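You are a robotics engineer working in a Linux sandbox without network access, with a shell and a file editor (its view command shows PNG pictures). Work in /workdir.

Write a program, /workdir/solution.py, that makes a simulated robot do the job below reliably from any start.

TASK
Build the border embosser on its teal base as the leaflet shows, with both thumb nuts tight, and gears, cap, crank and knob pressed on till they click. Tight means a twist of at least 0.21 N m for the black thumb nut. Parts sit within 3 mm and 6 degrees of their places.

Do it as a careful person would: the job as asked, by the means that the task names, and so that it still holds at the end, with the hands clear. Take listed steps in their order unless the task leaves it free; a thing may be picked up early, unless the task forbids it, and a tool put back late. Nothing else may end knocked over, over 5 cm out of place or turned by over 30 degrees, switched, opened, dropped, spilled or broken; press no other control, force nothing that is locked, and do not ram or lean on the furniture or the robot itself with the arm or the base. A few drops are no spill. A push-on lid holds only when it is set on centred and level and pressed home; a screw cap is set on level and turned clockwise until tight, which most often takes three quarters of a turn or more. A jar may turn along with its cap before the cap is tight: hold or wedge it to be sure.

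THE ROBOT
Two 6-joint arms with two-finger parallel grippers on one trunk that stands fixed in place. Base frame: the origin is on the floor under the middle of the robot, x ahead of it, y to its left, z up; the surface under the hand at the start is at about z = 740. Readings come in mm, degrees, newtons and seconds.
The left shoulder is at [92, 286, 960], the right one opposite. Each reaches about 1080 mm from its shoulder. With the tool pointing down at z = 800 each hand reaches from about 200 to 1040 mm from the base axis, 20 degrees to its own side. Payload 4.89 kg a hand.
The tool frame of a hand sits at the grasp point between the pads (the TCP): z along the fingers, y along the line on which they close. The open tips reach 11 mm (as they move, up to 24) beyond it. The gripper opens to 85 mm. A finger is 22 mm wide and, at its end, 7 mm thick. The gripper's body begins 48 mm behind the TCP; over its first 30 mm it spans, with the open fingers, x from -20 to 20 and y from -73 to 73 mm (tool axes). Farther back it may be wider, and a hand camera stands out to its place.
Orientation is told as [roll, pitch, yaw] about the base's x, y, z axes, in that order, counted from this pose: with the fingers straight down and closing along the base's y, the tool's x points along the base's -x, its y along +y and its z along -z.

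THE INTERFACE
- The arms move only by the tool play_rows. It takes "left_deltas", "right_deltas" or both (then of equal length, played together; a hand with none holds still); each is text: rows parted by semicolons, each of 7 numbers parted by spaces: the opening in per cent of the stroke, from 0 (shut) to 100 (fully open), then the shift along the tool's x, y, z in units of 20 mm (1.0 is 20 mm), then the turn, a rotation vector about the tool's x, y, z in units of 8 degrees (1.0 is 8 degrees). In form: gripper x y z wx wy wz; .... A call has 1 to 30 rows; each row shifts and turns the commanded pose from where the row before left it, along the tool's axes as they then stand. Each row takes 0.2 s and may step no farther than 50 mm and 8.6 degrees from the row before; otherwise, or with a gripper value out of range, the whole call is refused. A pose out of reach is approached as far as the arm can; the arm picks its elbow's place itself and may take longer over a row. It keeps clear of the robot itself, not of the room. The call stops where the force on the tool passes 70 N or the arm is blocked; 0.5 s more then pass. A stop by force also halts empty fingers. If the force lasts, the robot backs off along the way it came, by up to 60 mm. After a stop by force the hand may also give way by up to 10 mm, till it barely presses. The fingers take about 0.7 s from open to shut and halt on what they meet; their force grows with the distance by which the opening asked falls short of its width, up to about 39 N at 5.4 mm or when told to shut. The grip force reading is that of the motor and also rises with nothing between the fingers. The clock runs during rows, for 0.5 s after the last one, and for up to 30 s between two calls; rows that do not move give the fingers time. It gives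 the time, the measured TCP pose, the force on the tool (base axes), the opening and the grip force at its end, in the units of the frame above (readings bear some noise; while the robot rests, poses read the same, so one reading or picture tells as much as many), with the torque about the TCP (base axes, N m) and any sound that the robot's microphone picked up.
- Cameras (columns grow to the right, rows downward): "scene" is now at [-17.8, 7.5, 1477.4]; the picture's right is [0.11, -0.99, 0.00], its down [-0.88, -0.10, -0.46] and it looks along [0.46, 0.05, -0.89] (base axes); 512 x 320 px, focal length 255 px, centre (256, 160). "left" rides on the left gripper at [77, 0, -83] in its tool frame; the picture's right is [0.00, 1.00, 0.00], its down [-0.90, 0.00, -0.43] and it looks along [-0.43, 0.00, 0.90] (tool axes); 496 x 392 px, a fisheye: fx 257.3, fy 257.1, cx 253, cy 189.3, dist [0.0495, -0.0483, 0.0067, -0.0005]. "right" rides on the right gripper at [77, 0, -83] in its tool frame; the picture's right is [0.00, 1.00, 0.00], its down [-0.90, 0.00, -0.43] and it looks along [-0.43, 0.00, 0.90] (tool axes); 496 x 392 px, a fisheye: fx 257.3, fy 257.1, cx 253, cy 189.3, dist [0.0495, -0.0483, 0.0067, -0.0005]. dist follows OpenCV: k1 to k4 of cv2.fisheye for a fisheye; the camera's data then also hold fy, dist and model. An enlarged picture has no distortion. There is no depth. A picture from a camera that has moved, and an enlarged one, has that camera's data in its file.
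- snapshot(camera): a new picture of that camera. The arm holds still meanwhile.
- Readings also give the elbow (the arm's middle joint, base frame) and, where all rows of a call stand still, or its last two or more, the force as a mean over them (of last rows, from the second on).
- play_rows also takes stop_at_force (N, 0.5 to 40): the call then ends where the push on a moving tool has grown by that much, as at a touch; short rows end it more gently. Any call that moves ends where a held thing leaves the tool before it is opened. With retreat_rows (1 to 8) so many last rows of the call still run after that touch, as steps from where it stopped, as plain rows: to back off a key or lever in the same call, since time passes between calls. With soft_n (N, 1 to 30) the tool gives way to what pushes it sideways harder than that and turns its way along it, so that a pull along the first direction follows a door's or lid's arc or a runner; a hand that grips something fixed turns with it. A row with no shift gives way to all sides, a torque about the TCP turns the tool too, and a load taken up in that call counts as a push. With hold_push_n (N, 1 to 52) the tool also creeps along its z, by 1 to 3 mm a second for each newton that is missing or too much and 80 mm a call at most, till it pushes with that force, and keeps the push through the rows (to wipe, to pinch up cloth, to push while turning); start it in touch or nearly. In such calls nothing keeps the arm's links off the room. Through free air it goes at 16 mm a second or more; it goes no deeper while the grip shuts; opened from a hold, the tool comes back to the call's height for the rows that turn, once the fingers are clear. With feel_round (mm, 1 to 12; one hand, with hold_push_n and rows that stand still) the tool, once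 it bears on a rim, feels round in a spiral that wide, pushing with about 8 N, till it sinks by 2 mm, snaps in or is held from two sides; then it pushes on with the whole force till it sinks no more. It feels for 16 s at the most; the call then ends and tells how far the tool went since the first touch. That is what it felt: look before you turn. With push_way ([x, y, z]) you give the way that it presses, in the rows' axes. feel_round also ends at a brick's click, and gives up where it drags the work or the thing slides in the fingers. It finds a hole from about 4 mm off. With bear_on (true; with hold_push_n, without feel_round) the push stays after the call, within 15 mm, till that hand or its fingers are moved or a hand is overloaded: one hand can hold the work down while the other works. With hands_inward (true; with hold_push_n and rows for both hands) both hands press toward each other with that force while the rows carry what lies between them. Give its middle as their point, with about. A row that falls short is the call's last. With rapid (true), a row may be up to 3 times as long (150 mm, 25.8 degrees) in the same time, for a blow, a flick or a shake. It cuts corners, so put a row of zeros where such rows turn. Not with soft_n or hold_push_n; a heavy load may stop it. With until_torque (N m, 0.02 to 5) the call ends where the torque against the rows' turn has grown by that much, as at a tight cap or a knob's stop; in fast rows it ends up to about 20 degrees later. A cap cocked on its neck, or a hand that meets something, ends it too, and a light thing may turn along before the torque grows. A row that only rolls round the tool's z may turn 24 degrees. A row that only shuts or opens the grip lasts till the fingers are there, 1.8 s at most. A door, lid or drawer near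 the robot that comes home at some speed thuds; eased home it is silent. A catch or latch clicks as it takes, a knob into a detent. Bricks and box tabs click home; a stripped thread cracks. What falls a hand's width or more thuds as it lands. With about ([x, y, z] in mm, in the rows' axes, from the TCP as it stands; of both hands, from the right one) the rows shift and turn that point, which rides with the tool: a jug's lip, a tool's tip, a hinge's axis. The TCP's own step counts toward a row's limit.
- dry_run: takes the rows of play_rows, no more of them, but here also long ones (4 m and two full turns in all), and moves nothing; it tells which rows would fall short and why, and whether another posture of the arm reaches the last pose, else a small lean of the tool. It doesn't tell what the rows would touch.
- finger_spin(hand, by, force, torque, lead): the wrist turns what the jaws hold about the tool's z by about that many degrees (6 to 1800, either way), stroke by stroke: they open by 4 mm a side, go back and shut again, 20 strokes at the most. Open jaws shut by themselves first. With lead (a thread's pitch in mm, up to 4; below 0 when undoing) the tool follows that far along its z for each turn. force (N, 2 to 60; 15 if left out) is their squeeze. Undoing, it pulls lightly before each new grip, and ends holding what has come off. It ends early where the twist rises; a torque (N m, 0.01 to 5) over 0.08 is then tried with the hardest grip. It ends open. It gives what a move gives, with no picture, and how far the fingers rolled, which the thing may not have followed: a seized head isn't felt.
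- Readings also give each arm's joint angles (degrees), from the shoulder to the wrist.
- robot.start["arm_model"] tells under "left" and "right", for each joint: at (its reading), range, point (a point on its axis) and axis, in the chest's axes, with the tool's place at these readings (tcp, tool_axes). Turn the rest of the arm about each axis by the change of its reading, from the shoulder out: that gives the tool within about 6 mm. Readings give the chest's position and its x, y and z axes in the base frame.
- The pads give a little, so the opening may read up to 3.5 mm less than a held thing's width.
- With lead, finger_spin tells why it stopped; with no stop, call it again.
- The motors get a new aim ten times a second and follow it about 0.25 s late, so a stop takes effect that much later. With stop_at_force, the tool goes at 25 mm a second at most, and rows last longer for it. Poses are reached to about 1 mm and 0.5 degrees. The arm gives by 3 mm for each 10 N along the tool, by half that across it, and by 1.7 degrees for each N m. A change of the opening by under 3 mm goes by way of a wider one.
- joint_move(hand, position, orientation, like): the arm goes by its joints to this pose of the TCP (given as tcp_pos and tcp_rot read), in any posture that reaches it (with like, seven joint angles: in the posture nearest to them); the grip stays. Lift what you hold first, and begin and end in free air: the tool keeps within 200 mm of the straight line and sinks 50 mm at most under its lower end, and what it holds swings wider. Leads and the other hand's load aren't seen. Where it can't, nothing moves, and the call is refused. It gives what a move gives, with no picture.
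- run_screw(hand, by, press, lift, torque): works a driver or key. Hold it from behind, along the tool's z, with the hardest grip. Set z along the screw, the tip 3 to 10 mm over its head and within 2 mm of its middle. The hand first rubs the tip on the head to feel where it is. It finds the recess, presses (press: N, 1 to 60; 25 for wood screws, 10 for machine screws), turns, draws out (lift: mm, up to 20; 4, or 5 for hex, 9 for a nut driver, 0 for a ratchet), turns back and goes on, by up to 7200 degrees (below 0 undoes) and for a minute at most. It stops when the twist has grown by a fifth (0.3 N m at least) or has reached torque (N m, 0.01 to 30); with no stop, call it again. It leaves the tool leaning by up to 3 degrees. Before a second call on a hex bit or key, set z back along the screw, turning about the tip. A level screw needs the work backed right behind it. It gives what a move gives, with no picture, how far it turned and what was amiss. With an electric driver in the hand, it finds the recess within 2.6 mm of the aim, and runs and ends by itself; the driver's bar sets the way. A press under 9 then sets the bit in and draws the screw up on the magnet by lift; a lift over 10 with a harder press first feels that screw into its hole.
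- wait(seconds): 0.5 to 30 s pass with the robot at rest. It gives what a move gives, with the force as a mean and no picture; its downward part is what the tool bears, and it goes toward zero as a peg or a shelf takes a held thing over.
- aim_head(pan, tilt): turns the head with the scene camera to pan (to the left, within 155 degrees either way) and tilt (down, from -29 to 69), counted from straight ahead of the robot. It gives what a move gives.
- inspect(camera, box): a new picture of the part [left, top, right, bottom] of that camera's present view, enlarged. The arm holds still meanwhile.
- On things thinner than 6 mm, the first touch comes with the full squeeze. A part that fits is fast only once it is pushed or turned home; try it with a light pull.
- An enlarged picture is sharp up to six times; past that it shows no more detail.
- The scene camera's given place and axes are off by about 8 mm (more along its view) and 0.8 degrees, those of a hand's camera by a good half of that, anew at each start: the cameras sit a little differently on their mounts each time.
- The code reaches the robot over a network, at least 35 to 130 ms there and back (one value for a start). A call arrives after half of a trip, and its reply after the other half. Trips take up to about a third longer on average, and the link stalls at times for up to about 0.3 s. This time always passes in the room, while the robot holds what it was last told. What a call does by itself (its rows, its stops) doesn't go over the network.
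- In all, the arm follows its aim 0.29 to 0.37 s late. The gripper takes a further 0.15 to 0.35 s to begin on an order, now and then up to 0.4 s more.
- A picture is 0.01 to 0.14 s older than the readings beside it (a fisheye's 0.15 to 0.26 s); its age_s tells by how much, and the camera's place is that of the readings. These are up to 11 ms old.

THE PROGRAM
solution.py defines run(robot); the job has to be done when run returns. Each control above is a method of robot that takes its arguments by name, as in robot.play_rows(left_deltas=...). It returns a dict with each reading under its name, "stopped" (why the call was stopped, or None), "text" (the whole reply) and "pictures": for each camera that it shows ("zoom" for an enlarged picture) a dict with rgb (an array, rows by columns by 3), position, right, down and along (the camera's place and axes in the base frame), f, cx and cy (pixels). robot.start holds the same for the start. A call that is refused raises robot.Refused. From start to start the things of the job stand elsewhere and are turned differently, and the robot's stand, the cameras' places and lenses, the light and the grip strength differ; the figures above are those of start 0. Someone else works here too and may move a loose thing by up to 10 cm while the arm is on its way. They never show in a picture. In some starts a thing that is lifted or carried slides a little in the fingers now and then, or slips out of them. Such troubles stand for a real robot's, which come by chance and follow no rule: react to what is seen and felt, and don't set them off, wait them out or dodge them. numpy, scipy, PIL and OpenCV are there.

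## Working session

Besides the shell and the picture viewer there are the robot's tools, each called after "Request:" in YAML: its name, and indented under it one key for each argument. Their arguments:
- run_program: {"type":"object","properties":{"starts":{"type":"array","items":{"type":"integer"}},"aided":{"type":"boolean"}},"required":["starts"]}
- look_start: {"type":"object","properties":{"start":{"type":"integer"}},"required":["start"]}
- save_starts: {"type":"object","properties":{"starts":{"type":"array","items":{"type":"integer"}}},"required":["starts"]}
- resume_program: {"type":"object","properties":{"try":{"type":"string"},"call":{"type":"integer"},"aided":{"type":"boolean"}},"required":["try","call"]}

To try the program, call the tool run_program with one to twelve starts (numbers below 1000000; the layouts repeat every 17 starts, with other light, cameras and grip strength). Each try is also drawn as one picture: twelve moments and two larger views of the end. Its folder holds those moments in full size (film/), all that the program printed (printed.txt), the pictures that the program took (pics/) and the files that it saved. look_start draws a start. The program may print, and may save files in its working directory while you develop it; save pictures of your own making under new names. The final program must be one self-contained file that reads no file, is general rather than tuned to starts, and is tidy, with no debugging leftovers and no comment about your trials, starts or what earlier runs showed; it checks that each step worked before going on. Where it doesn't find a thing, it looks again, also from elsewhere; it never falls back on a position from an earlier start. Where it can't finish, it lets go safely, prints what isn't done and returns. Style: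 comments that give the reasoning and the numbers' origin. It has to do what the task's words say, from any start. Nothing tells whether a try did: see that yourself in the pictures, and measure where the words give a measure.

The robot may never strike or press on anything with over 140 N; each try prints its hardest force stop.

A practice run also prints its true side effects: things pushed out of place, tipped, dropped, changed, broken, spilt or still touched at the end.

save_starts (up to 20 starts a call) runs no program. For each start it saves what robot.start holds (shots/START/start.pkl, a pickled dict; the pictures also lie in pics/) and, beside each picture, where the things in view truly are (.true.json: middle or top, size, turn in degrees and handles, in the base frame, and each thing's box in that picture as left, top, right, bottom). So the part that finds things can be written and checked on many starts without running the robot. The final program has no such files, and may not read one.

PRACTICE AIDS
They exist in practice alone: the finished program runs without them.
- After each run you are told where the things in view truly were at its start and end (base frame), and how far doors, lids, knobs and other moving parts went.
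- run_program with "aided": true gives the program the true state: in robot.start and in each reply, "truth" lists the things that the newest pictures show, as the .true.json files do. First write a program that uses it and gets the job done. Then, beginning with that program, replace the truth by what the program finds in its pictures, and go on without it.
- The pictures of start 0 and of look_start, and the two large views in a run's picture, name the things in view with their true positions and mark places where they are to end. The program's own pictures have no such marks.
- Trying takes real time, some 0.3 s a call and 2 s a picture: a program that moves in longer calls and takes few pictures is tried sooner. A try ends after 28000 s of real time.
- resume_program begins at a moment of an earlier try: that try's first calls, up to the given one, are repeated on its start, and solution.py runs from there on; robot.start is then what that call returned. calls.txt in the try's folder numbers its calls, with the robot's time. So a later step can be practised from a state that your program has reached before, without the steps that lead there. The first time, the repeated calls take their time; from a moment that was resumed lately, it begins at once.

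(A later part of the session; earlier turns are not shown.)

```bash
cd /workdir; cat src/40_arm.py src/50_moves.py
```

```text
# ---------------------------------------------------------------------------------------------
# The arms
# ---------------------------------------------------------------------------------------------

DOWN = np.diag([-1.0, 1.0, -1.0])  # the tool's axes at roll, pitch and yaw 0
STROKE = 85.0
CAMERA = Pose(turn(-25.56 * Y) @ turn(90 * Z), (77, 0, -83))  # as given, in the tool's frame
PLATE = Shape([box(-135, 145, -550, 550, -215, -178)], step=300)  # bears the arms; from the chest


def tool_axes(yaw, pitch=0.0, roll=0.0):
    return Rotation.from_euler("xyz", [roll, pitch, yaw], degrees=True).as_matrix() @ DOWN


def tool_yaw(tool):
    return Rotation.from_matrix(tool.R @ DOWN).as_euler("xyz", degrees=True)[2]


def tip_depth(width):
    """How far the tips reach beyond the TCP: they swing on 57 mm links, 11 mm when open."""
    return 24.2 - 57.15 + np.sqrt(57.15 ** 2 - (width / 2 - 6) ** 2)


def finger_bodies(tool, width):
    """The fingers, as far as they can block the hand camera's view."""
    tip, solids = tip_depth(width), []
    for side in (1, -1):
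        for x, inner, outer, z0, z1 in ((11.5, -0.2, 7.5, -38, 0.3), (9, 0, 14, -38, -6),
                                        (20, -1, 34, -75, -37)):
            y0, y1 = sorted(side * (width / 2 + y) for y in (inner, outer))
            solids.append(box(-x, x, y0, y1, tip + z0, tip + z1, outline=False))
    return [Body(Shape(solids), tool)]


def hand_balls(width, fine):
    """Balls (x, y, z, radius) in the tool's frame that cover the gripper at this opening."""
    tip, half = tip_depth(width), width / 2
    balls = [(0, 0, z, 39) for z in (-125, -150, -175)]
    balls += [(-42, 0, -94, 22), (-42, 0, -110, 22), (81, 0, -99, 23), (52, 0, -113, 10)]
    balls += [(0, y, z, 24) for y, z in ((0, -70), (20, -85), (-20, -85))]
    elbow = np.array([66 + 0.11 * width, -68 - 0.0025 * width ** 2])
    for side in (1, -1):
        knuckle = np.array([half + 16, tip - 52])
        for share in (0, 0.33, 0.66, 1):
            y, z = knuckle + share * (elbow - (10, 0) - knuckle)
            balls += [(x, side * y, z, 13) for x in (-8, 8)]
        balls += [(x, side * (half + 6), tip - 46, 8) for x in (-9, 9)]
        if not fine:
            # On the way the fingers may shut, so the room between them counts as well.
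            balls += [(x, side * (half + 6), tip - z, 9) for x in (-4, 4) for z in (6, 18, 30)]
            balls += [(0, side * y, tip_depth(2 * y) - 10, 12) for y in np.arange(7, half, 14)]
            continue
        for y in (1.5, 5.5):
            rim = [(x, 1.5) for x in (-7, -3.5, 0, 3.5, 7)] + [(x, 2.6) for x in (-8.9, 8.9)]
            rim += [(x, z) for x in (-9.5, 9.5) for z in (5, 9, 13, 18, 23, 29, 35)]
            balls += [(x, side * (half + y), tip - z, 1.5) for x, z in rim]
        balls += [(x, side * (half + 3.5), tip - z, 3.5) for x in (-4, 4) for z in (6, 12, 19, 26, 33)]
        balls += [(x, side * (half + 10), tip - z, 3.7) for x in (-4.5, 0, 4.5)
                  for z in (10, 15, 21, 27, 34)]
    return np.array(balls, float)


def clearance(points, radii, bodies, enough=30.0):
    """For each row of balls, the least gap to any of the bodies, counted up to enough."""
    rows, flat = len(points), points.reshape(-1, 3)
    radii = np.broadcast_to(radii, points.shape[:2]).ravel()
    gaps = np.full(len(flat), enough)
    low, high = flat.min(0), flat.max(0)
    for body in bodies:
        corners = body.pose(body.shape.hull)
        lo, hi = corners.min(0) - enough, corners.max(0) + enough
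        if (lo > high + radii.max()).any() or (hi < low - radii.max()).any():
            continue
        near = np.flatnonzero((np.maximum(lo - flat, flat - hi).max(1) < radii))
        if len(near):
            gap = body.shape.distance(body.pose.local(flat[near])) - radii[near]
            gaps[near] = np.minimum(gaps[near], gap)
    return gaps.reshape(rows, -1).min(1)


def stacked(poses):
    return np.array([p.R for p in poses]), np.array([p.t for p in poses])


def placed(poses, points):
    R, t = stacked(poses)
    return np.einsum("nij,mj->nmi", R, points) + t[:, None]


def blend(a, b, step, angle, long_way=False):
    """Poses from a (left out) to b. Roll, pitch and yaw change evenly, so that the tool never
    tilts farther than at either end."""
    start, end = (Rotation.from_matrix(p.R @ DOWN).as_euler("xyz", degrees=True) for p in (a, b))
    change = wrap(end - start)
    if long_way:
        change[2] -= 360 * np.sign(change[2])
    n = max(1, int(np.ceil(max(np.linalg.norm(b.t - a.t) / step, abs(change).sum() / angle))))
    shares = np.arange(1, n + 1)[:, None] / n
    turns = Rotation.from_euler("xyz", start + shares * change, degrees=True).as_matrix() @ DOWN
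    return [Pose(R, t) for R, t in zip(turns, a.t + shares * (b.t - a.t))]


class Arm:
    # Links, from the robot's arm model: upper arm, forearm, the wrist's offset to the side,
    # its second link, and from there to the TCP.
    UPPER, FORE, SIDE, WRIST, TOOL = 425.0, 392.2, 134.0, 100.0, 242.0

    def __init__(self, robot, side):
        self.robot, self.side, self.sign = robot, side, 1 if side == "left" else -1
        self.reply = robot.start
        self.chest = np.array(robot.start["chest position"])
        self.root = self.chest + robot.start["arm_model"][side]["point"][0]
        self.other = None
        self.aim = None  # the commanded place of the TCP, if it is known
        self.opening = STROKE
        self.load = None  # the part in the hand, in the tool's frame
        self.grasp = None  # how it was meant to be held
        self.misses = []  # the tool's poses that it has failed to reach, or to grip in
        self.clicked = False
        self.kit = Pose()  # the kit's frame in this arm's readings
        self.lean = np.eye(3)  # the readings' error in orientation
        self.mount = np.zeros(6)  # the error of the camera's mount: shift and turn
        self.bias = np.zeros(3)  # the TCP as it reads, less where the camera's data put it
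        self.gain = np.ones(3)  # takes out the camera's colour cast

    def reading(self, name):
        return np.array(self.reply[f"{self.side}_{name}"], float)

    @property
    def raw_pose(self):
        roll, pitch, yaw = self.reading("tcp_rot")
        return Pose(tool_axes(yaw, pitch, roll), self.reading("tcp_pos"))

    @property
    def pose(self):
        raw = self.raw_pose
        return self.kit.inverse() @ Pose(self.lean @ raw.R, raw.t)

    @property
    def aimed_at(self):
        """Where the next rows count from. The hand stops at random some 0.5 mm from its aim, so
        the aim is kept track of, and drawn only part of the way to where the hand is."""
        at = self.pose.t
        if self.aim is None or np.linalg.norm(self.aim - at) > 3:
            return at
        return at + 0.7 * (self.aim - at)

    @property
    def home(self):
        """Where it waits while the other arm works: high above its own side. The forearm
        stands 130 mm farther out than the hand, and has to keep off the wall."""
        x, y, z = self.kit.local(self.root + (390, self.sign * 20, 200))
        return Pose(self.kit.R.T @ DOWN, (x, max(y, TABLE[2] + 180), z))

    @property
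    def width(self):
        return float(self.reading("width"))

    @property
    def force(self):
        return self.reading("contact_force") @ self.kit.R

    def posture(self, poses):
        """For each tool pose: whether the arm takes it well within its joints' ranges, the
        wrist's roll, and balls that cover the links."""
        R, t = stacked(poses)
        root, z = self.kit.local(self.root), R[:, :, 2]
        wrist = t - self.TOOL * z - root
        far = np.maximum(np.hypot(wrist[:, 0], wrist[:, 1]), self.SIDE + 1)
        swing = np.arctan2(wrist[:, 1], wrist[:, 0]) + self.sign * np.arcsin(self.SIDE / far)
        out = np.stack([np.cos(swing), np.sin(swing), 0 * swing], 1)
        across = np.cross(Z, out)
        link = np.cross(z, across)
        bend = np.linalg.norm(link, axis=1)
        link = unit(link)
        end = wrist - self.WRIST * link
        r, h = (end * out).sum(1), end[:, 2]
        cosine = (r * r + h * h - self.UPPER ** 2 - self.FORE ** 2) / (2 * self.UPPER * self.FORE)
        fold = np.arccos(np.clip(cosine, -1, 1))
        lift = np.arctan2(r, h) - np.arctan2(self.FORE * np.sin(fold),
                                             self.UPPER + self.FORE * cosine)
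        pitch = np.degrees(lift + fold + np.arctan2(link[:, 2], (link * out).sum(1)))
        roll = np.degrees(np.arctan2((R[:, :, 0] * np.cross(z, link)).sum(1),
                                     -(R[:, :, 0] * link).sum(1)))
        # The ranges of the arm model, less a margin; near bend 0 the wrist would whirl round.
        fine = ((np.degrees(fold) > 15) & (np.degrees(fold) < 157) & (np.degrees(lift) > -85)
                & (pitch > -55) & (pitch < 260) & (abs(roll) < 168) & (bend > 0.4) & (r > 60))
        elbow = self.UPPER * (np.sin(lift)[:, None] * out + np.cos(lift)[:, None] * Z)
        inward = -self.sign * across
        first = end - (self.SIDE - 7) * inward
        balls = [(0 * out, 70), (70 * inward, 65), (elbow + 20 * inward, 60)]
        balls += [(s * elbow + 138 * inward, 60 + 6 * abs(2 * s - 1)) for s in np.linspace(0, 1, 7)]
        balls += [(elbow + 7 * inward + s * (first - elbow - 7 * inward), 48)
                  for s in np.linspace(0, 1, 8)]
        balls += [(first + 60 * inward, 46), (end, 46), (end - 20 * link, 44),
                  (wrist - 50 * link, 44), (wrist, 46), (wrist - 20 * z, 44), (wrist + 40 * z, 41)]
        return (fine, roll, np.stack([b[0] for b in balls], 1) + root,
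                np.array([b[1] for b in balls], float))

    def balls(self, poses, width, fine=False):
        """Whether each pose is in reach, the wrist's roll, and balls for the links and hand."""
        ok, roll, links, radii = self.posture(poses)
        hand = hand_balls(width, fine)
        return (ok, roll, np.concatenate([links, placed(poses, hand[:, :3])], 1),
                np.concatenate([radii, hand[:, 3]]))

    def reachable(self, poses):
        """For each pose: whether it is in reach and clear of the walls and of the robot itself, the
        wrist's roll, and the gap to the robot itself. The robot keeps 20 mm off its own body, as
        if its hand were open; the balls are true to about 5 mm."""
        ok, roll, points, radii = self.balls(poses, STROKE)
        _, _, others, other_radii = self.other.balls([self.other.home], STROKE)
        pillar = self.kit.local(self.chest + [(-70, 0, z) for z in range(-180, 600, 60)])
        others = np.concatenate([others[0], pillar])
        other_radii = np.concatenate([other_radii, np.full(len(pillar), 75)])
        squares = (points ** 2).sum(2)[..., None] - 2 * points @ others.T + (others ** 2).sum(1)
        # The first ten balls are the shoulder and the upper arm; the wrist begins at the 20th.
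        own = np.linalg.norm(points[:, 20:, None] - points[:, None, :10], axis=3)
        plate = Body(PLATE, self.kit.inverse() @ Pose(t=self.chest))
        gap = np.min([(np.sqrt(np.maximum(squares, 0)) - radii[:, None] - other_radii).min((1, 2)),
                      (own - radii[20:, None] - radii[:10]).min((1, 2)),
                      clearance(points[:, 10:], radii[10:], [plate], 40) - 7], 0)
        # The table stands in a corner, with walls along its right and its far edge.
        x, y, z = np.moveaxis(points, -1, 0)
        room = np.min([y - TABLE[2], TABLE[1] - x, np.maximum(SHELF_X - x, SHELF_Z - z)], 0)
        return ok & (gap > 18) & ((room - radii).min(1) > 15), roll, gap

    def listen(self, reply):
        """A part snaps as it goes home, and pops as it comes off. Any reply may tell of it."""
        for line in reply["text"].splitlines():
            if line.startswith("heard"):
                self.clicked = "pop" not in line and (self.clicked or "snap" in line or "click" in line)
                note("    ", line, "pictures" in reply and "zoom" in reply["pictures"])
        return reply

    def call(self, control, **arguments):
        try:
            reply = getattr(self.robot, control)(**arguments)
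        except self.robot.Refused as refusal:
            raise Trouble(f"{control} was refused: {refusal}") from None
        self.reply = self.other.reply = self.listen(reply)
        self.aim = None
        return reply

    def rows(self, path):
        """The argument that takes the hand through these poses."""
        grip = 100 * np.clip(self.opening / STROKE, 0, 1)
        steps = [a.inverse() @ b for a, b in zip([Pose(self.pose.R, self.aimed_at), *path], path)]
        rows = [(grip, *step.t / 20, *turn_vector(step.R) / 8) for step in steps]
        return {f"{self.side}_deltas": "; ".join(" ".join(f"{v:.5f}" for v in r) for r in rows)}

    def would_follow(self, path):
        """Asks the robot itself. Its dry run takes 30 rows, but they may be long."""
        try:
            reply = self.robot.dry_run(**self.rows(path[::-1][::len(path) // 30 + 1][::-1]))
        except self.robot.Refused:
            return False
        note("  dry run:", reply["text"][:230]) if "fall short" in reply["text"] else None
        return "fall short" not in self.listen(reply)["text"]

    def play(self, path, opening=None, rest=0, **options):
        """Plays the poses as rows, then rest rows that stand still. Gives why it stopped."""
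        if opening is not None:
            self.opening = opening
        aim = path[-1].t if path else self.aim
        path = [*path, *[path[-1] if path else Pose(self.pose.R, self.aimed_at)] * rest]
        for first in range(0, len(path), 30):
            if first and np.linalg.norm(self.pose.t - path[first - 1].t) > 10:
                return "it fell short"
            stopped = self.call("play_rows", **self.rows(path[first:first + 30]), **options)["stopped"]
            if stopped:
                return stopped
        if not options.keys() & {"hold_push_n", "soft_n"}:
            self.aim = aim
        return None

    def line(self, goal, opening=None, rest=0, step=45, **options):
        return self.play(blend(self.pose, goal, step, 8.4), opening, rest, **options)

    def push(self, force, path=(), **options):
        """Presses straight down with this force, while the hand stands or follows the path."""
        return self.play(path, rest=0 if path else 3, hold_push_n=force,
                         push_way=[float(v) for v in -self.pose.R[2]], **options)

    def settle(self, goal, within, axes=(1, 1, 1)):
        """Makes up for the error with which the hand has stopped, along these axes."""
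        for _ in range(3):
            if np.linalg.norm((self.pose.t - goal.t) * axes) > within:
                self.aim = None
                self.line(goal, rest=1)

    def set_fingers(self, opening):
        self.play([], opening, rest=1)
        self.play([], rest=1)

    def camera_pose(self, picture, raw):
        """Where the hand camera truly was, in the kit's frame."""
        tool = self.lean @ raw.R
        axes = tool @ turn(self.mount[3:]) @ raw.R.T @ given_axes(picture)
        tcp = picture["position"] - raw.R @ CAMERA.t + self.bias
        return self.kit.inverse() @ Pose(axes, tcp + tool @ (CAMERA.t + self.mount[:3]))

    def aimed(self, target, R, distance, off_axis=(0, 0)):
        """The tool's pose from which the camera sees target at these angles right and down."""
        way = CAMERA.R @ unit([*np.tan(np.radians(off_axis)), 1])
        return Pose(R, target - R @ (CAMERA.t + self.mount[:3] + distance * way))

    def look(self, target, size):
        """An enlarged picture, about size mm wide at the target."""
        lens = self.robot.start["pictures"][self.side]
        x, y, z = (self.pose @ CAMERA.shifted(self.mount[:3])).local(target)
        off = np.arctan2(np.hypot(x, y), z)
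        middle = (lens["cx"], lens["cy"]) + lens["f"] * off * unit([x, y])
        limit = np.array(lens["rgb"].shape[1::-1])
        half = np.clip(lens["f"] * np.arctan(size / 2 / np.linalg.norm([x, y, z])), 30, 150)
        middle = np.clip(middle, 40, limit - 40)
        lo, hi = np.maximum(middle - half, 0), np.minimum(middle + half, limit)
        reply = self.robot.inspect(camera=self.side, box=[*map(float, lo), *map(float, hi)])
        picture, raw = self.listen(reply)["pictures"]["zoom"], self.raw_pose
        view = View(picture, self.camera_pose(picture, raw), self.gain,
                    finger_bodies(self.pose, self.width))
        view.picture, view.raw, view.side, view.width = picture, raw, self.side, self.width
        return view


# ---------------------------------------------------------------------------------------------
# Getting about
# ---------------------------------------------------------------------------------------------

def gaps_along(arm, poses, width, bodies, load=None, fine=False, enough=30.0):
    """The least gap at each pose between the bodies and the arm with its load."""
    _, _, points, radii = arm.balls(poses, width, fine)
    if load:
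        # Leave room below the load, in case it slides down in the fingers.
        skin = placed(poses, load.pose(load.shape.skin))
        points = np.concatenate([points, skin, skin - 10 * Z], 1)
        radii = np.concatenate([radii, np.zeros(2 * skin.shape[1])])
    return clearance(points, radii, bodies, enough)


def routes(arm, goal):
    """Places to go by: none, else over the top, else the open room above the arm's own side."""
    def raised(pose, z):
        return pose.shifted(max(z - pose.t[2], 0) * Z)

    def upright(pose, z):
        return Pose(tool_axes(tool_yaw(pose)), raised(pose, z).t)

    start = arm.pose
    yield []
    for z in (100, 130, 165, 210, 270, 350):
        yield [raised(start, z), raised(goal, z)]
    for x, y, z in ((-70, 90, 270), (-60, 250, 300), (-150, 0, 300), (30, 330, 380)):
        hub = Pose(DOWN, (x, arm.sign * y, z))
        yield [hub]
        yield [raised(start, z), hub, raised(goal, z)]
        yield [raised(start, z - 80), upright(start, z), hub, upright(goal, z), raised(goal, z - 80)]


def random_routes(arm, goal, leg):
    """Grows two trees of clear legs from both ends by random steps, and yields where they might
    be joined."""
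    random = np.random.default_rng(len(arm.misses))
    trees = [[arm.pose]], [[goal]]
    for k in range(500):
        aim = Pose(tool_axes(random.uniform(-180, 180), *random.uniform(-25, 25, 2)),
                   random.uniform((-220, -350, 100), (100, 350, 400)))
        way = min(trees[k % 2], key=lambda way: remoteness(way[-1], aim))
        way = way + blend(way[-1], aim, random.uniform(30, 120), 40)[:1]
        if leg(*way[-2:]) is not None:
            trees[k % 2].append(way)
            rest = min(trees[1 - k % 2], key=lambda other: remoteness(other[-1], way[-1]))
            if leg(way[-1], rest[-1]) is not None:
                yield (rest + way[::-1] if k % 2 else way + rest[::-1])[1:-1]


def remoteness(a, b):
    """A turn by one degree counts as about one millimetre."""
    return np.linalg.norm(a.t - b.t) + 40 * np.linalg.norm(a.R - b.R)


def clear_paths(arm, goal, width, bodies, thorough=False):
    """Yields ways that keep 18 mm off things and 28 mm off the robot itself. Near their ends they
    may be as tight as these are."""
    ends = arm.pose, goal
    gaps, own_gaps = gaps_along(arm, ends, width, bodies, arm.load), arm.reachable(ends)[2]

    def leg(a, b):
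        if remoteness(a, b) < 1e-3:
            return []
        for long_way in (False, True):
            dense = blend(a, b, 15, 8.4, long_way)
            ok, roll, own = arm.reachable([a] + dense)
            # A hand that stands somewhere awkward has to get out of there.
            if remoteness(a, ends[0]) < 1e-3:
                ok[:np.argmax(ok)] = ok.any()
            if not ok.all() or abs(np.diff(roll)).max() > 60:
                continue
            away = np.linalg.norm(stacked(dense)[1][:, None] - stacked(ends)[1], axis=2)
            needed = np.minimum((gaps - 1 + 0.05 * away).min(1), 18)
            if ((own[1:] >= np.minimum((own_gaps - 2 + 0.02 * away).min(1), 28)).all()
                    and (gaps_along(arm, dense, width, bodies, arm.load) >= needed).all()):
                return blend(a, b, 45, 8.4, long_way)
        return None

    for route in itertools.chain(routes(arm, goal), random_routes(arm, goal, leg) if thorough else []):
        stops, path = [ends[0], *route, goal], []
        for poses in map(leg, stops, stops[1:]):
            if poses is None:
                break
            path += poses
        else:
            yield path


def has_way(arm, goal, width, bodies):
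    return next(clear_paths(arm, goal, width, bodies), None) is not None


def travel(arm, goal, bodies, opening=None, rest=3):
    """Goes there by a clear way. Three rows of rest let the arm stand still for a picture."""
    paths = itertools.islice(clear_paths(arm, goal, max(arm.width, opening or 0), bodies, True), 30)
    start, path = arm.pose, next((path for path in paths if not path or arm.would_follow(path)), None)
    stopped = "it has no clear way" if path is None else arm.play(path, opening, rest)
    if stopped or np.linalg.norm(arm.pose.t - goal.t) > 10:
        if path and stopped and ("blocked" in stopped or "force" in stopped):
            # It has met something unknown; the way it came is the only one known to be free.
            reached = np.argmin([remoteness(pose, arm.pose) for pose in path])
            for pose in [start, *path[:reached]][::-1][:3]:
                arm.line(pose)
        if not (stopped and "left the tool" in stopped):
            arm.misses.append(goal)
        raise Trouble(f"the {arm.side} hand did not get there: {stopped or 'it fell short'}")


def park(arm, bodies):
    if np.linalg.norm(arm.pose.t - arm.home.t) > 20:
        travel(arm, arm.home, bodies, rest=0)


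def head_view(robot, picture, frame=None):
    pose = Pose(given_axes(picture), picture["position"])
    return View(picture, frame.inverse() @ pose if frame else pose)


def locate_kit(robot, arms):
    """Finds the kit roughly with the head camera; looks round if it is not in sight."""
    picture = robot.start["pictures"]["scene"]
    for pan, tilt in ((0, 55), (25, 50), (-25, 50), (0, 40), (None, None)):
        # The table's top is at about z = 740, and the arms reach from 200 to 1040 mm ahead.
        kit, match = find_base(head_view(robot, picture), np.array([600, 0, 740 + BASE_TOP]),
                               560, 5, range(-180, 180, 4))
        if match > 0.45:
            for arm in arms:
                arm.kit = kit
            return
        if pan is None:
            raise Trouble("the teal base is not in sight")
        arms[0].call("aim_head", pan=pan, tilt=tilt)
        picture = robot.snapshot(camera="scene")["pictures"]["scene"]


# Before the parts are found, keep above the tallest one, a roller that stands on the board.
UNKNOWN_PARTS = Body(Shape([box(*TABLE, 0, 124)], step=100))


def match_marks(view):
    """Moves the view's camera till the base's marks fit. Gives their edges, if most are found."""
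    points, tangents = BASE_MARKS
    hidden = view.blockers[0].hides(view.eye, points)
    shifts = square_of_shifts(50, 2)
    shift = shifts[edge_support(view, points[~hidden], tangents[~hidden], shifts, 4.0).sum(1).argmax()]
    view.pose = view.pose.shifted(view.pose.R[:, :2] @ -shift * view.pixel_size(BASE_TOP * Z))
    for reach in (10, 7, 5, 3, 2):
        found, normals, contrast = view.find_edges(points, tangents, reach)
        contrast[hidden] = 0
        step = pose_step([(view, reach, points, found, normals, contrast)], BASE_TOP * Z,
                         springs([20] * 3, [5] * 3))
        view.pose = step.inverse() @ view.pose
    miss = abs(((view.project(points) - found) * normals).sum(1))
    use = (miss < 1) & (contrast > 4)
    return (points[use], found[use], normals[use]) if use.mean() > 0.6 else None


def solve_calibration(arm, shots):
    """Sets the arm's kit frame and errors to what fits all shots. Gives the typical miss (px)."""
    arm.bias = np.mean([v.raw.t + v.raw.R @ CAMERA.t - v.picture["position"] for v, _ in shots], 0)
    # The unknowns and their spreads: the kit's place and yaw, the readings' lean, the mount.
    prior = np.r_[arm.kit.t, arm.kit.yaw, np.zeros(9)]
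    spread = np.array([20, 20, 10, 3, 0.15, 0.15, 0.15, 5, 5, 6, 0.5, 0.5, 0.5])

    def errors(x):
        arm.kit, arm.lean, arm.mount = Pose(turn(x[3] * Z), x[:3]), turn(x[4:7]), x[7:]
        rows = [(x - prior) / spread]
        for view, (points, found, normals) in shots:
            view.pose = arm.camera_pose(view.picture, view.raw)
            # The points of one view share its pose's noise, so each counts for little.
            rows.append(0.5 * ((view.project(points) - found) * normals).sum(1))
        return np.concatenate(rows)

    fit = least_squares(errors, prior, loss="soft_l1", f_scale=0.5, x_scale=spread)
    return np.median(abs(errors(fit.x)[len(prior):])) / 0.5


def colour_gain(views):
    """The factors that give the board round the base the colour WOOD."""
    wood = []
    for view in views:
        spots = view.on_level(view.grid(4), BOARD_TOP)
        wood.append(view.rgb[::4, ::4][within(spots, BOARD, 8) & ~within(spots, (-170, 75, -115, 115))])
    return WOOD / np.median(np.concatenate(wood), 0)


def calibrate(arm):
    """Finds the kit's frame and the errors of the arm's camera from views of the base's top.
    The views differ in turn, tilt, distance and place in the picture, for each of these tells
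    one pair of errors apart. Where one is out of reach, the tool leans farther forward."""
    bodies = FIXTURES + [UNKNOWN_PARTS]
    middle, inward, shots = np.array([-6, 0, BASE_TOP]), -arm.sign, []
    for yaw, pitch, distance, off_axis in (
            (0, 15, 380, (0, -10)), (0, 0, 400, (30 * inward, -10)), (0, -25, 285, (0, -8)),
            (0, 0, 400, (-30 * inward, -10)), (85 * inward, 0, 245, (0, -10)),
            (150 * inward, 10, 300, (0, -8)), (-80 * inward, 0, 300, (0, -15))):
        for forward, share in ((0, 1), (10, 0.9), (20, 0.9), (30, 0.9), (40, 0.9)):
            goal = arm.aimed(middle, turn(-forward * Y) @ tool_axes(yaw, pitch),
                             max(share * distance, 245), off_axis)
            if has_way(arm, goal, STROKE, bodies):
                break
        else:
            continue
        travel(arm, goal, bodies, opening=STROKE)
        view = arm.look(middle, 215 if shots else 330)
        if not shots:
            shift, match = find_base(view, middle, 200, 2, range(-6, 7, 2))
            if match < 0.4:
                continue
            view.pose = shift.inverse() @ view.pose
        edges = match_marks(view)
        if edges:
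            shots.append((view, edges))
            miss = solve_calibration(arm, shots)
    # A good calibration fits to 0.2 px.
    turns = [wrap(view.raw.yaw - shots[0][0].raw.yaw) for view, _ in shots]
    if len(shots) < 4 or miss > 0.5 or np.ptp(turns) < 70:
        raise Trouble(f"the {arm.side} camera could not be calibrated on the base")
    arm.gain = colour_gain([view for view, _ in shots])
    note("calibrated", arm.side, len(shots), miss, arm.kit.t, turn_vector(arm.lean), arm.mount)


def go_and_look(arm, target, size, distance, yaw, bodies, asides):
    """A picture of the target with the hand turned to about this yaw, from one of these angles
    aside (0 is from straight above). Gives None if the arm has no such view."""
    for forward, by, farther, aside in itertools.product(
            (0, 20, -20), (0, 60, -60, 120, -120), (1, 1.3), asides):
        R = turn(forward * Y) @ tool_axes(yaw + by, 10)
        goal = arm.aimed(target, R, distance * farther, (aside, 0 if aside else -15))
        eye, top = goal(CAMERA.t), (target + 8 * Z)[None]
        if (arm.reachable([goal])[0][0] and gaps_along(arm, [goal], STROKE, bodies)[0] > 15
                and all(remoteness(goal, miss) > 40 for miss in arm.misses)
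                and not any(b.hides(eye, top)[0] and b.shape.distance(b.pose.local(top))[0] > 10
                            for b in bodies)
                and has_way(arm, goal, STROKE, bodies)):
            travel(arm, goal, bodies, opening=STROKE)
            return arm.look(target, size)
    return None


def view_pair(arm, target, size, distance, yaw, bodies):
    """Pictures from above and from aside, which together tell heights and tilts."""
    views = [go_and_look(arm, target, size, distance, yaw, bodies, asides)
             for asides in ((0,), (28 * arm.sign, -28 * arm.sign))]
    return [view for view in views if view]
```

```bash
cd /workdir; cat src/60_grasps.py src/70_bench.py
```

```text
# ---------------------------------------------------------------------------------------------
# Choosing grasps
# ---------------------------------------------------------------------------------------------

class Grasp:
    """The tool's pose in a part's frame, and how poorly it holds there."""

    def __init__(self, tool, grip):
        self.tool, self.grip, self.width = tool, grip, grip[1]
        self.slant = round(angle_between(tool.axis, -Z))
        self.cost = 0.0

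    def contact(self, face):
        """The points of the grip's face that lie under the pads (22 by 37 mm)."""
        x, _, z = self.tool.local(face).T
        z -= tip_depth(self.width)
        return face[(abs(x) < 10) & (z < -0.4) & (z > -36)]


def face_of(grip, steps=(2, 2, 1)):
    return np.array(list(itertools.product(*map(spread, grip[2], grip[3], steps))))


def extent(points):
    return np.linalg.norm(np.ptp(points, axis=0)) if len(points) else 0.0


@cache
def grasps(kind):
    """The ways to hold a part. The longer the line on which it meets the pads, the less it can
    swivel between them."""
    found = {}
    for grip in kind.grips:
        closing, width, lo, hi = grip
        face, spots = face_of(grip), face_of(grip, (14, 14, np.clip((hi[2] - lo[2]) / 7, 1.5, 9)))
        if closing is not None:
            ways = [closing, -closing]
        else:
            ways = [turn(a * Z) @ Y for a in (range(0, 360, 30) if kind.period else [0])]
        hand, down = hand_balls(width + 1.4, True), -X if closing is Z else -Z
        for way, angle in itertools.product(ways, range(-165, 181, 15)):
            if closing is Z and not kind.period and angle:
                continue
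            R = turn(angle * way) @ np.column_stack([np.cross(way, down), way, down])
            choices = ((0.5, 2, 4, 7), (0, -4, 4)) if angle % 180 else ((1.5, 2.5, 3.5), (0,))
            for spot, depth, off in itertools.product(spots, *choices):
                grasp = Grasp(Pose(R, spot + R @ (off, 0, depth - tip_depth(width))), grip)
                under = grasp.contact(face)
                if extent(under) < 2.9:
                    continue
                lever = np.linalg.norm((under.mean(0) - kind.balance)[:2])
                # The hand stops up to 1.5 mm off, and with too little bite rides over the part.
                bite = tip_depth(width) - grasp.tool.local(under)[:, 2].min()
                grasp.cost = (6 / min(extent(under), 30) + 0.03 * (lever + abs(off))
                              + 0.45 * max(4 - bite, 0))
                key = (width, angle, *way, *np.round(grasp.tool.t / (0.1 * kind.shape.reach + 0.5 if angle % 180 else 1)))
                if ((key not in found or grasp.cost < found[key].cost) and
                        (kind.shape.distance(grasp.tool(hand[:, :3])) - hand[:, 3]).min() > 0.25):
                    found[key] = grasp
    return list(found.values())


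def alike(kind, pose):
    """The poses in which the part fills the same room."""
    R = pose.R
    if not kind.period and 3 < pose.tilt < 177:
        level = unit(np.cross(Z, pose.axis))
        R = np.column_stack([np.cross(level, pose.axis), level, pose.axis])
    poses = [Pose(R @ turn(a * Z), pose.t) for a in range(0, 360, kind.period or 15)]
    if kind.reversible:
        poses += [p @ Pose(turn(180 * Y), kind.shape.height * Z) for p in poses]
    return poses


def backed(tool, by):
    return tool.shifted(-by * tool.axis)


LEVELS = FIXTURES[:3]
HOVER = 70.0  # from this far back the hand camera has the grasp in the middle of its picture
RELEASE_PLAY = 3.0


def gap_costs(gaps, least, weight):
    return np.where(gaps < least, np.inf, weight / np.maximum(gaps, least))


def first_costs(options, poses, play, bodies):
    """For each grasp and pose of the part, what the tool's tilt and the room at its tips cost."""
    R, t = stacked([grasp.tool for grasp in options])
    turns, places = stacked(poses)
    up = np.einsum("pi,gij->gpj", turns[:, 2], R)
    # The tool should point down, and its two fingers should reach equally far down.
    costs = (np.degrees(np.arccos(np.clip(-up[..., 2], -1, 1))) / 40) ** 2 + 4 * abs(up[..., 1])
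    costs[costs > 3.5] = np.inf
    g, p = np.nonzero(np.isfinite(costs))
    if len(g):
        widths = np.array([grasp.width for grasp in options])
        tips = np.stack([np.stack([x + 0 * widths, side * (widths / 2 + play + 3.5), tip_depth(widths) - 4], 1)
                         for x in (-7, 7) for side in (1, -1)], 1)
        tips = np.einsum("gij,gkj->gki", R, tips) + t[:, None]
        tips = np.einsum("nij,nkj->nki", turns[p], tips[g]) + places[p, None]
        costs[g, p] += gap_costs(clearance(tips, 3.5, bodies, 12), 0.7, 1.0)
    return costs


def hand_costs(arm, tools, costs, width, play, bodies, rise):
    """Adds what it costs to have the whole hand at these poses, where it comes or goes along its
    fingers, open by play on each side, and plumb by rise while shut. Infinite if it cannot."""
    costs = costs.copy()
    open_way = [lambda t, by=by: backed(t, by) for by in (0, 8, 20, 40, HOVER)]
    shut_way = [lambda t, by=by: t.shifted(by * Z) for by in spread(0, rise, 20)]
    live = np.flatnonzero(np.isfinite(costs))
    if not len(live):
        return costs
    ok, roll, own = arm.reachable([move(tools[k]) for k in live
                                   for move in (open_way[0], open_way[-1], shut_way[-1])])
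    costs[live] += np.maximum(28 - own.reshape(-1, 3).min(1), 0) / 5
    # Far over on the other arm's side there is little room to move.
    over = np.maximum([-arm.sign * tools[k].t[1] - 100 for k in live], 0)
    costs[live] += np.where(ok.reshape(-1, 3).all(1), 0.4 * (roll[::3] / 120) ** 2 + over / 300, np.inf)
    # What has failed here before is tried last. Matrices that differ by 0.6 are 25 degrees apart.
    for miss in arm.misses:
        costs[live] += [2 * (np.linalg.norm(tools[k].t - miss.t) < HOVER + 10
                             and np.linalg.norm(tools[k].R - miss.R) < 0.6) for k in live]
    for group, least, weight in ((LEVELS, 0.5, 0.2), ([b for b in bodies if b not in LEVELS], 0.8, 2.5)):
        live = np.flatnonzero(np.isfinite(costs))
        if len(live):
            gaps = np.min([gaps_along(arm, [move(tools[k]) for k in live for move in way], opening,
                                      group, fine=True, enough=12).reshape(len(live), -1).min(1)
                           for way, opening in ((open_way, width + 2 * play), (shut_way, width))], 0)
            costs[live] += gap_costs(gaps, least, weight)
    return costs


class Plan:
    """An arm takes the part, in one of its alike poses, with the fingers open by play a side."""

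    def __init__(self, arm, part, grasp, start, play, cost):
        self.arm, self.part, self.grasp = arm, part, grasp
        self.start, self.play, self.cost = start, play, cost
        self.direct = False


def best_end(arm, grasp, ends, bodies, rise, costs=None):
    """Of the ends, the one where a part so held is best let go, and what that costs."""
    if costs is None:
        costs = first_costs([grasp], ends, RELEASE_PLAY, bodies)[0]
    costs = hand_costs(arm, [end @ grasp.tool for end in ends], costs, grasp.width, RELEASE_PLAY,
                       bodies, rise)
    return ends[costs.argmin()], costs.min()


def plan_move(arm, part, options, ends, bodies, rise=20):
    """The cheapest plan to bring the part to one of the ends with one of the grasps, or None."""
    starts, best = alike(part.kind, part.pose), None
    giving = first_costs(options, ends, RELEASE_PLAY, bodies)
    # The wider the fingers open round the part, the less a wrong guess of its place matters.
    for play, narrow in ((5, 0), (2.5, 0.7)):
        taking = first_costs(options, starts, play, bodies) + narrow
        least = taking.min(1) + giving.min(1) + [grasp.cost for grasp in options]
        tried, since = Counter(), 0
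        for k in np.argsort(least):
            grasp, limit = options[k], best.cost if best else np.inf
            # The first costs leave out at least 0.45 for the gaps round the hand.
            if least[k] + 0.45 >= limit or since > 8:
                break
            # Grasps that differ only in depth mostly fail alike.
            family = (grasp.width, grasp.tool.R.tobytes())
            tried[family] += 1
            if tried[family] > 4:
                continue
            since += best is not None
            take = hand_costs(arm, [p @ grasp.tool for p in starts], taking[k], grasp.width, play, bodies, 20)
            if np.isfinite(take.min()):
                cost = grasp.cost + take.min() + best_end(arm, grasp, ends, bodies, rise, giving[k])[1]
                if cost < limit:
                    best = Plan(arm, part, grasp, starts[take.argmin()], play, cost)
    return best


def plan_push(arm, part, bodies):
    """The cheapest way to push a part toward more room with the shut fingertips: its cost, the
    tool's pose behind the part, and the stroke. A long part may be pushed near an end."""
    skin, middle = part.pose(part.shape.skin), part.pose(part.kind.balance)
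    steps, options = np.arange(0, 61, 5), []
    walls = [b for b in bodies if b not in LEVELS or b.shape.height > part.lowest + 3]
    for angle in range(0, 360, 15):
        way, aside = turn(angle * Z).T[:2]
        along, across = (skin - middle) @ way, (skin - middle) @ aside
        for off in (0, across.min() + 5, across.max() - 5)[:3 if np.ptp(across) > 40 else 1]:
            # What is ahead of the fingers slides till it meets something.
            ahead = abs(across - off) < 14
            gaps = clearance(skin[ahead] + Z + steps[:, None, None] * way, 0, bodies)
            length = steps[np.cumprod(gaps > min(gaps[0], 0) - 1).sum() - 1]
            end = middle + length * way
            if length < 10 or not within(end, TABLE, min(25, middle[0] - TABLE[0] - 1)):
                continue
            room = clearance(end[None, None], 0, walls, 80)[0]
            cost = 3 - room / 30 - length / 120 + 2 * within(end, BASE) + 0.03 * abs(off)
            for back, z, yaw, lean in itertools.product(
                    (12, 18), spread(skin[ahead, 2].min() + 3, skin[ahead, 2].max() - 3, 5)[:4],
                    range(0, 360, 90), (0 * X, 25 * X, -25 * X, 25 * Y, -25 * Y)):
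                R = turn(lean) @ tool_axes(angle + yaw)
                tip = middle * (1, 1, 0) + off * aside + (along[ahead].min() - back) * way + z * Z
                options.append((cost + 0.02 * abs(lean).sum() + 0.03 * (z - part.lowest),
                                Pose(R, tip - tip_depth(0) * R[:, 2]), (length + back - 12) * way))
    if not options:
        return np.inf, None, None
    costs, starts, strokes = zip(*options)
    tips = placed(starts, [(x, 0, tip_depth(0) - 8) for x in (-3, 3)])
    costs = np.where(clearance(tips, 7.5, bodies + [part]) > 0, costs, np.inf)
    costs = hand_costs(arm, starts, costs, 0, 0, bodies + [part], 0)
    for k in np.argsort(costs)[:np.isfinite(costs).sum()]:
        tools = [starts[k].shifted(share * strokes[k]) for share in spread(0, 1, 0.2)]
        if np.isfinite(hand_costs(arm, tools, np.zeros(len(tools)), 0, 0, bodies, 0)).all():
            return costs[k], starts[k], strokes[k]
    return np.inf, None, None


@cache
def level_spots(arm):
    """Places on the arm's half of the board or the table, and for each the share of turns and
    leans of the hand with which the arm gets there easily."""
    spots = np.array([(x, arm.sign * y, 0.0) for x in range(-150, 51, 20) for y in range(60, 421, 20)])
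    spots[:, 2] = ground(spots)
    spots = spots[(within(spots, BOARD, 30) | ~within(spots, BOARD, -45)) & ~within(spots, BASE, -45)]
    turns = [turn(35 * way) @ tool_axes(yaw) for way in (X, Y, -X, -Y) for yaw in (-100, 0, 100)]
    ok, _, gap = arm.reachable([Pose(R, spot + 30 * Z) for spot in spots for R in turns])
    return spots, (ok & (gap > 28)).reshape(len(spots), -1).mean(1)


def free_spots(arm, near, bodies, count=3):
    """Roomy places in easy reach, not far from near. That place itself has proved awkward."""
    spots, ease = level_spots(arm)
    room = clearance((spots + 8 * Z)[:, None], 0, [b for b in bodies if b not in LEVELS], 70)
    away = np.linalg.norm((spots - near)[:, :2], axis=1)
    worth = np.where((room > 25) & (away > 40), room + 60 * ease - 0.05 * away, -np.inf)
    chosen = []
    while len(chosen) < count and np.isfinite(worth.max()):
        chosen.append(spots[worth.argmax()])
        worth[np.linalg.norm(spots - chosen[-1], axis=1) < 70] = -np.inf
    return chosen


def rest_poses(kind, rest, spots):
    """The ways to lay a part on one of the spots in this rest. If the fingertips land first, it
    drops the last 2 mm."""
    spins = (0, 180) if kind.period != 360 and abs(rest[2, 2]) < 0.99 else (0,)
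    return [resting(kind, turn(yaw * Z) @ rest @ turn(spin * Z), spot, spot[2] + 2).pose
            for spot in spots for yaw in range(0, 360, 30) for spin in spins]


def best_rest(arm, kind, grasp, spots, bodies):
    """Where a part so held is best laid down, or None. One that is left lying will next be
    taken with the hand leaning toward its top, so there has to be room for that."""
    for rest in kind.rests:
        ends = rest_poses(kind, rest, spots)
        costs = first_costs([grasp], ends, RELEASE_PLAY, bodies)[0]
        if 10 < ends[0].tilt < 170:
            leaning = tool_axes(0, min(ends[0].tilt, 50))
            later = [backed(Pose(turn(heading(end.axis) * Z) @ leaning, end(kind.shape.centre)), by)
                     for end in ends for by in (25, 90)]
            gaps = gaps_along(arm, later, STROKE, [b for b in bodies if b not in LEVELS])
            costs += 5 * (1 - arm.reachable(later)[0] * gaps.clip(0) / 30).reshape(-1, 2).max(1)
        end, cost = best_end(arm, grasp, ends, bodies, 20, costs)
        if np.isfinite(cost):
            return end
    return None


# ---------------------------------------------------------------------------------------------
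# Keeping track of the parts
# ---------------------------------------------------------------------------------------------

# Patches of 265 mm that cover the board and the table round it, and then the rest of the table.
NEAR_PATCHES = [(-135, 110), (65, 110), (65, 330), (-135, 330)]
FAR_PATCHES = [(-135, 540), (65, 540), (230, 540), (230, 330)]


class Bench:
    """The two arms and what is known of the parts."""

    def __init__(self, robot):
        self.robot = robot
        self.arms = left, right = Arm(robot, "left"), Arm(robot, "right")
        left.other, right.other = right, left
        self.loose = []
        self.built = {}

    def bodies(self, *without):
        return FIXTURES + [p for p in self.loose + list(self.built.values()) if p not in without]

    @property
    def needed(self):
        return Counter(seat.kind for seat in SEATS if seat not in self.built)

    def arms_for(self, spot):
< truncated lines 299-309 >
...in leading):
                refit = fit_loose(part, views, others)
                (known if convincing(refit, 0.7) and part is not doubted else guesses).append(refit)
            else:
                known.append(part)
        found = known + find_parts(self.needed, leading, views, known + list(self.built.values()), guesses)
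        # The base's holes and marks can pass for parts, so only a missing part can be there.
        missing = self.needed - Counter(p.kind for p in found if not within(p.centre, BASE))
        self.loose = [p for p in found if p.kind in missing or not within(p.centre, BASE)]
        keep("update", views, None, self, leading, doubted)

    def patch_views(self, arm, patches, yaw=0):
        bodies = self.bodies() + [UNKNOWN_PARTS]
        park(arm.other, bodies)
        return [view_pair(arm, np.array([x, arm.sign * y, 15.0]), 265, 420, yaw, bodies)
                for x, y in patches]

    def take_in(self, pairs):
        self.update([view for pair in pairs for view in pair], [pair[0] for pair in pairs if pair])

    def get_bearings(self):
        locate_kit(self.robot, self.arms)
        pairs = []
        for arm in self.arms:
            park(arm.other, FIXTURES + [UNKNOWN_PARTS])
            calibrate(arm)
            pairs += self.patch_views(arm, NEAR_PATCHES)
        # The bridge has its own rests on the board; the pictures tell whether it is there.
        self.loose = [Part(BRIDGE, BRIDGE_START)]
        self.take_in(pairs)
        note("survey", sorted(Counter(p.kind.name for p in self.loose).items()))

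    def views_of(self, spot, size, distance, bodies, first=None, yaw=0):
        """It takes two views to tell heights; if one arm cannot get both, the other helps."""
        views = []
        for arm in [first, first.other] if first else self.arms_for(spot):
            if len(views) < 2:
                self.use(arm)
                views += view_pair(arm, spot, size, distance, yaw, bodies)
        return views

    def look_at(self, spot, size, distance, bodies, doubted=None, first=None, yaw=0):
        views = self.views_of(spot, size, distance, bodies, first, yaw)
        if views:
            self.update(views, views[:1], doubted)

    def look_round(self, spot):
        """Looks for what was moved from here or fell here."""
        note("look round", spot)
        spot = np.array([np.clip(spot[0], -160, 75), spot[1], 15.0])
        self.look_at(spot, 300, 430, self.bodies() + [UNKNOWN_PARTS])

    def examine(self, part, arm=None, yaw=0):
        """Looks at a part closely. Gives it as it is then seen, or None if it is not there."""
        for by in (0, 120):
            self.look_at(part.centre, 2 * part.shape.reach + 80, 260, self.bodies(), part, arm, yaw + by)
            near = [p for p in self.loose if np.linalg.norm(p.centre - part.centre) < 30]
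            note("examined", part.kind.name, part.centre, round(part.pose.tilt), [(p.kind.name, p.centre - part.centre, round(p.pose.tilt), round(float(p.sharp), 2), round(float(p.coloured), 2)) for p in near])
            same = [p for p in near if p.kind is part.kind]
            if same:
                return min(same, key=lambda p: np.linalg.norm(p.centre - part.centre))
        self.look_round(part.centre)
        return None

    def searches(self):
        """Ever wider searches; yields after each."""
        yield
        surplus = Counter(part.kind for part in self.loose) - self.needed
        for part in sorted(self.loose, key=lambda part: part.sharp):
            if part in self.loose and (part.kind in surplus or 0 < part.sharp < 0.6):
                self.examine(part)
                yield
        for patches, yaw in ((NEAR_PATCHES, 50), (FAR_PATCHES, 0), (NEAR_PATCHES, -50)):
            for arm in self.arms:
                self.take_in(self.patch_views(arm, patches, yaw))
                yield

    def find(self, kind):
        for _ in self.searches():
            parts = [part for part in self.loose if part.kind is kind]
            if parts:
                return parts
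        raise NotFound(f"no {kind.name} is to be seen")

    # -----------------------------------------------------------------------------------------
    # Handling
    # -----------------------------------------------------------------------------------------

    def plan_aside(self, parts, rests):
        """The best plan to lay one of the parts on a free spot, as nearly upright as can be."""
        for rest in rests:
            plans = [plan_move(arm, part, grasps(part.kind), rest_poses(
                part.kind, rest, free_spots(arm, part.centre, self.bodies(part))), self.bodies(part))
                     for part in parts for arm in self.arms]
            if any(plans):
                return min(filter(None, plans), key=lambda plan: plan.cost)
        return None

    def plan_for(self, seat, parts, choosy=False):
        """The best plan to take one of the parts straight to the seat, else to a better place.
        An awkward straight plan gives way to an easy detour: to any if choosy, else only to one
        that stands the part up."""
        plans = [plan_move(arm, part, seat.grasps, seat.ends(), self.bodies(part), seat.entry + 6)
                 for part in parts for arm in self.arms]
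        if not any(plans):
            return self.plan_aside(parts, seat.kind.rests)
        plan = min(filter(None, plans), key=lambda plan: plan.cost - 2 * plan.part.sharp)
        plan.direct = True
        rests = [R for R in seat.kind.rests if choosy or R[2, 2] > plan.part.pose.axis[2] + 0.2]
        detour = plan.cost > 5.5 and self.plan_aside(parts, rests)
        return detour if detour and detour.cost + 2 < plan.cost else plan

    def grip(self, plan):
        arm, grasp, part = plan.arm, plan.grasp, plan.part
        self.use(arm)
        travel(arm, backed(plan.start @ grasp.tool, HOVER), self.bodies(),
               opening=min(grasp.width + 2 * plan.play, STROKE))
        # A last look, from where the errors of the camera's mount matter least.
        view = arm.look(part.centre, 2 * part.shape.reach + 40)
        seen = fit(part, [view], self.bodies(part)[1:], springs((0.8, 0.8, 0.2), (0.5, 0.5, 2)), (1.8, 1.2, 0.8, 0.6))
        note("  hover", seen.centre - part.centre, seen.sharp)
        keep("hover", [view], seen)
        if seen.sharp < 0.5 * part.sharp:
            raise Trouble(f"the {part.kind.name} is no longer where it was")
        tool = seen.pose @ part.pose.inverse() @ plan.start @ grasp.tool
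        stopped = (arm.line(backed(tool, 7), step=5, stop_at_force=4)
                   or arm.line(tool, step=1.5, stop_at_force=4))
        if not stopped:
            arm.settle(tool, 1.6)
        if tool.local(arm.pose.t)[2] < -2.2 or np.linalg.norm(arm.pose.t - tool.t) > 4:
            note("  short", tool.local(arm.pose.t), stopped)
            arm.misses.append(tool)
            self.withdraw(arm)
            raise Trouble(f"the fingers did not get down to the {part.kind.name}")
        arm.set_fingers(0)
        note("  gripped", grasp.width, arm.width, float(arm.reading("gripper_force")), tool.local(arm.pose.t), arm.force)
        if not width_fits(arm, grasp):
            arm.misses.append(tool)
            arm.set_fingers(min(max(grasp.width, arm.width) + 2 * plan.play, STROKE))
            self.withdraw(arm)
            raise Trouble(f"the fingers missed the {part.kind.name}")
        # The pads centre the part across; along them it stays where it lay.
        arm.load = Part(part.kind, grasp.tool.inverse().shifted(-tool.local(arm.pose.t) * (1, 0, 1)))
        arm.grasp = grasp
        self.loose.remove(part)

    def take(self, plan):
        """Grips the part and lifts it a little."""
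        self.grip(plan)
        arm, tool = plan.arm, plan.arm.pose
        arm.line(tool.shifted(25 * Z), step=10, rest=3)
        if not width_fits(arm, plan.grasp):
            arm.misses.append(tool)
        self.check_load(arm)

    def check_load(self, arm, pushed=False):
        """Looks how the part sits in the fingers. Gives whether it has slid."""
        if not width_fits(arm, arm.grasp):
            raise Trouble(f"the {arm.load.kind.name} has left the grip")
        tool, load = arm.pose, arm.load
        view = arm.look(tool(load.centre) - 6 * Z, min(2 * load.shape.reach + 45, 135))
        part = find_in_hand(view, tool, tip_depth(arm.width), load, self.bodies()[1:], pushed)
        # The camera tells the slide and the swivel; across, the pads know better.
        swivel = (turn_vector(part.pose.R @ (tool @ load.pose).R.T) @ tool.R)[1]
        shift = (tool.local(part.centre) - load.centre) * (1, 0, 1)
        slid = part.sharp > 0.4 and (np.linalg.norm(shift) > 2 or abs(swivel) > 6)
        note("  in hand", "SLID" if slid else "", tool.local(part.centre) - load.centre, swivel, part.sharp, part.coloured, arm.width)
        keep("hand", [view], Part(load.kind, tool @ load.pose), self)
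        if part.sharp > 0.4:
            load.pose = load.pose.turned(swivel * Y, load.centre).shifted(shift)
        return slid

    def withdraw(self, arm):
        arm.line(backed(arm.pose, 20), step=10)
        arm.line(backed(arm.pose, HOVER - 20), rest=3)

    def let_go(self, arm, play=RELEASE_PLAY):
        arm.set_fingers(min(max(arm.width, arm.grasp.width) + 2 * play, STROKE))
        arm.load = None

    def put_aside(self, arm):
        """Lays the part in the hand on a free spot, as nearly upright as the grasp allows."""
        kind, bodies = arm.load.kind, self.bodies()
        spots = free_spots(arm, arm.pose.t, bodies)
        for _ in range(3):
            end = best_rest(arm, kind, held(arm), spots, bodies)
            if end is None:
                # No rest suits: lay it down as it hangs.
                end = resting(kind, (arm.pose @ arm.load.pose).R, spots[0], spots[0][2] + 2).pose
            note("  aside", end.t, end.tilt)
            travel(arm, (end @ held(arm).tool).shifted(30 * Z), bodies)
            if not self.check_load(arm):
                break
        return self.set_down(arm, end @ held(arm).tool)

    def set_down(self, arm, tool):
        if not arm.line(tool.shifted(3 * Z), step=4, stop_at_force=4):
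            arm.line(tool.shifted(-5 * Z), step=0.7, stop_at_force=2.5)
        note("  set down", arm.pose.t - tool.t)
        part = Part(arm.load.kind, arm.pose @ arm.load.pose)
        part.sharp = 1.0
        self.loose.append(part)
        self.let_go(arm, 7)
        self.withdraw(arm)
        return part

    def nudge(self, part):
        """Pushes a part out of a corner where the fingers cannot get round it."""
        plans = [(*plan_push(arm, part, self.bodies(part)), arm) for arm in self.arms]
        cost, start, stroke, arm = min(plans, key=lambda plan: plan[0])
        if not np.isfinite(cost):
            raise Trouble(f"the fingers have no room round the {part.kind.name}")
        note("nudge", part.kind.name, part.centre, stroke, start.t, start.tilt, cost)
        self.use(arm)
        travel(arm, backed(start, HOVER), self.bodies(), opening=0)
        arm.misses.append(start)
        if not arm.line(start, step=5, stop_at_force=4):
            arm.line(start.shifted(stroke), step=4, stop_at_force=8)
            note("  nudged", arm.pose.t - start.t, arm.force)
            arm.line(arm.pose.shifted(-4 * unit(stroke)))
        self.withdraw(arm)
        self.look_at(part.centre + stroke / 2, 200, 330, self.bodies() + [UNKNOWN_PARTS], part)

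    def remove(self, part):
        """Lays a part that is in the way on a free spot; if it cannot be gripped, nudges it."""
        part = self.examine(part)
        plan = part and self.plan_aside([part], part.kind.rests)
        note("remove", part and part.kind.name, bool(plan))
        if plan:
            self.take(plan)
            self.put_aside(plan.arm)
        elif part:
            self.nudge(part)

    def neighbours(self, body):
        """The loose parts within a hand's breadth, the nearest first. The bridge stays put."""
        gaps = {part: clearance(body.pose(body.shape.skin)[None], 0, [part], 90)[0]
                for part in self.loose if part is not body and part.kind is not BRIDGE}
        return sorted((part for part in gaps if gaps[part] < 90), key=gaps.get)

    def make_room(self, part):
        """Takes away a loose neighbour if that can help, else nudges the part itself."""
        near = self.neighbours(part)
        without = self.bodies(part, *near)
        if any(plan_move(arm, part, grasps(part.kind), rest_poses(
                part.kind, rest, free_spots(arm, part.centre, without)), without)
               for rest in part.kind.rests for arm in self.arms):
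            for other in near:
                if self.plan_aside([other], other.kind.rests):
                    return self.remove(other)
        return self.nudge(part)

    def fetch(self, seat):
        """Takes a part in a grasp that suits the seat, and gives the arm that holds it. A part
        that lies on its side or its head is first stood up, a quarter turn at a time."""
        laid = None
        for _ in range(12):
            # What has fallen on the base would be in the way now or later.
            strays = [part for part in self.loose if within(part.centre, BASE)]
            if any(part.kind is not seat.kind for part in strays):
                self.remove(next(part for part in strays if part.kind is not seat.kind))
                continue
            parts = strays or self.find(seat.kind)
            plan = self.plan_for(seat, parts, laid is None)
            if plan:
                part = self.examine(plan.part, plan.arm, tool_yaw(plan.start @ plan.grasp.tool))
            else:
                part = self.examine(parts[0])
            if not part:
                continue
            plan = self.plan_for(seat, [part], laid is None)
            crowd = [p for p in self.neighbours(Part(seat.kind, seat.pose)) if p is not part]
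            if not plan:
                self.make_room(part)
            elif crowd and not plan.direct and laid and laid.overlaps(part) and part.pose.tilt < 25:
                # The part stands free and upright, so it is the seat that lacks room.
                self.remove(crowd[0])
            else:
                note("plan", plan.arm.side, plan.direct, plan.grasp.width, plan.grasp.slant, plan.grasp.tool.t[2] - tip_depth(plan.grasp.width), plan.play, plan.cost)
                self.take(plan)
                if plan.direct:
                    return plan.arm
                laid = self.put_aside(plan.arm)
        raise Trouble(f"no {seat.kind.name} could be taken in a grasp that suits its seat")


def width_fits(arm, grasp):
    """The pads give, so the opening reads up to 3.5 mm less than the part's width."""
    return -3.7 < arm.width - grasp.width < 2


def held(arm):
    """The grasp as the part now sits in the fingers."""
    return Grasp(arm.load.pose.inverse(), arm.grasp.grip)
```

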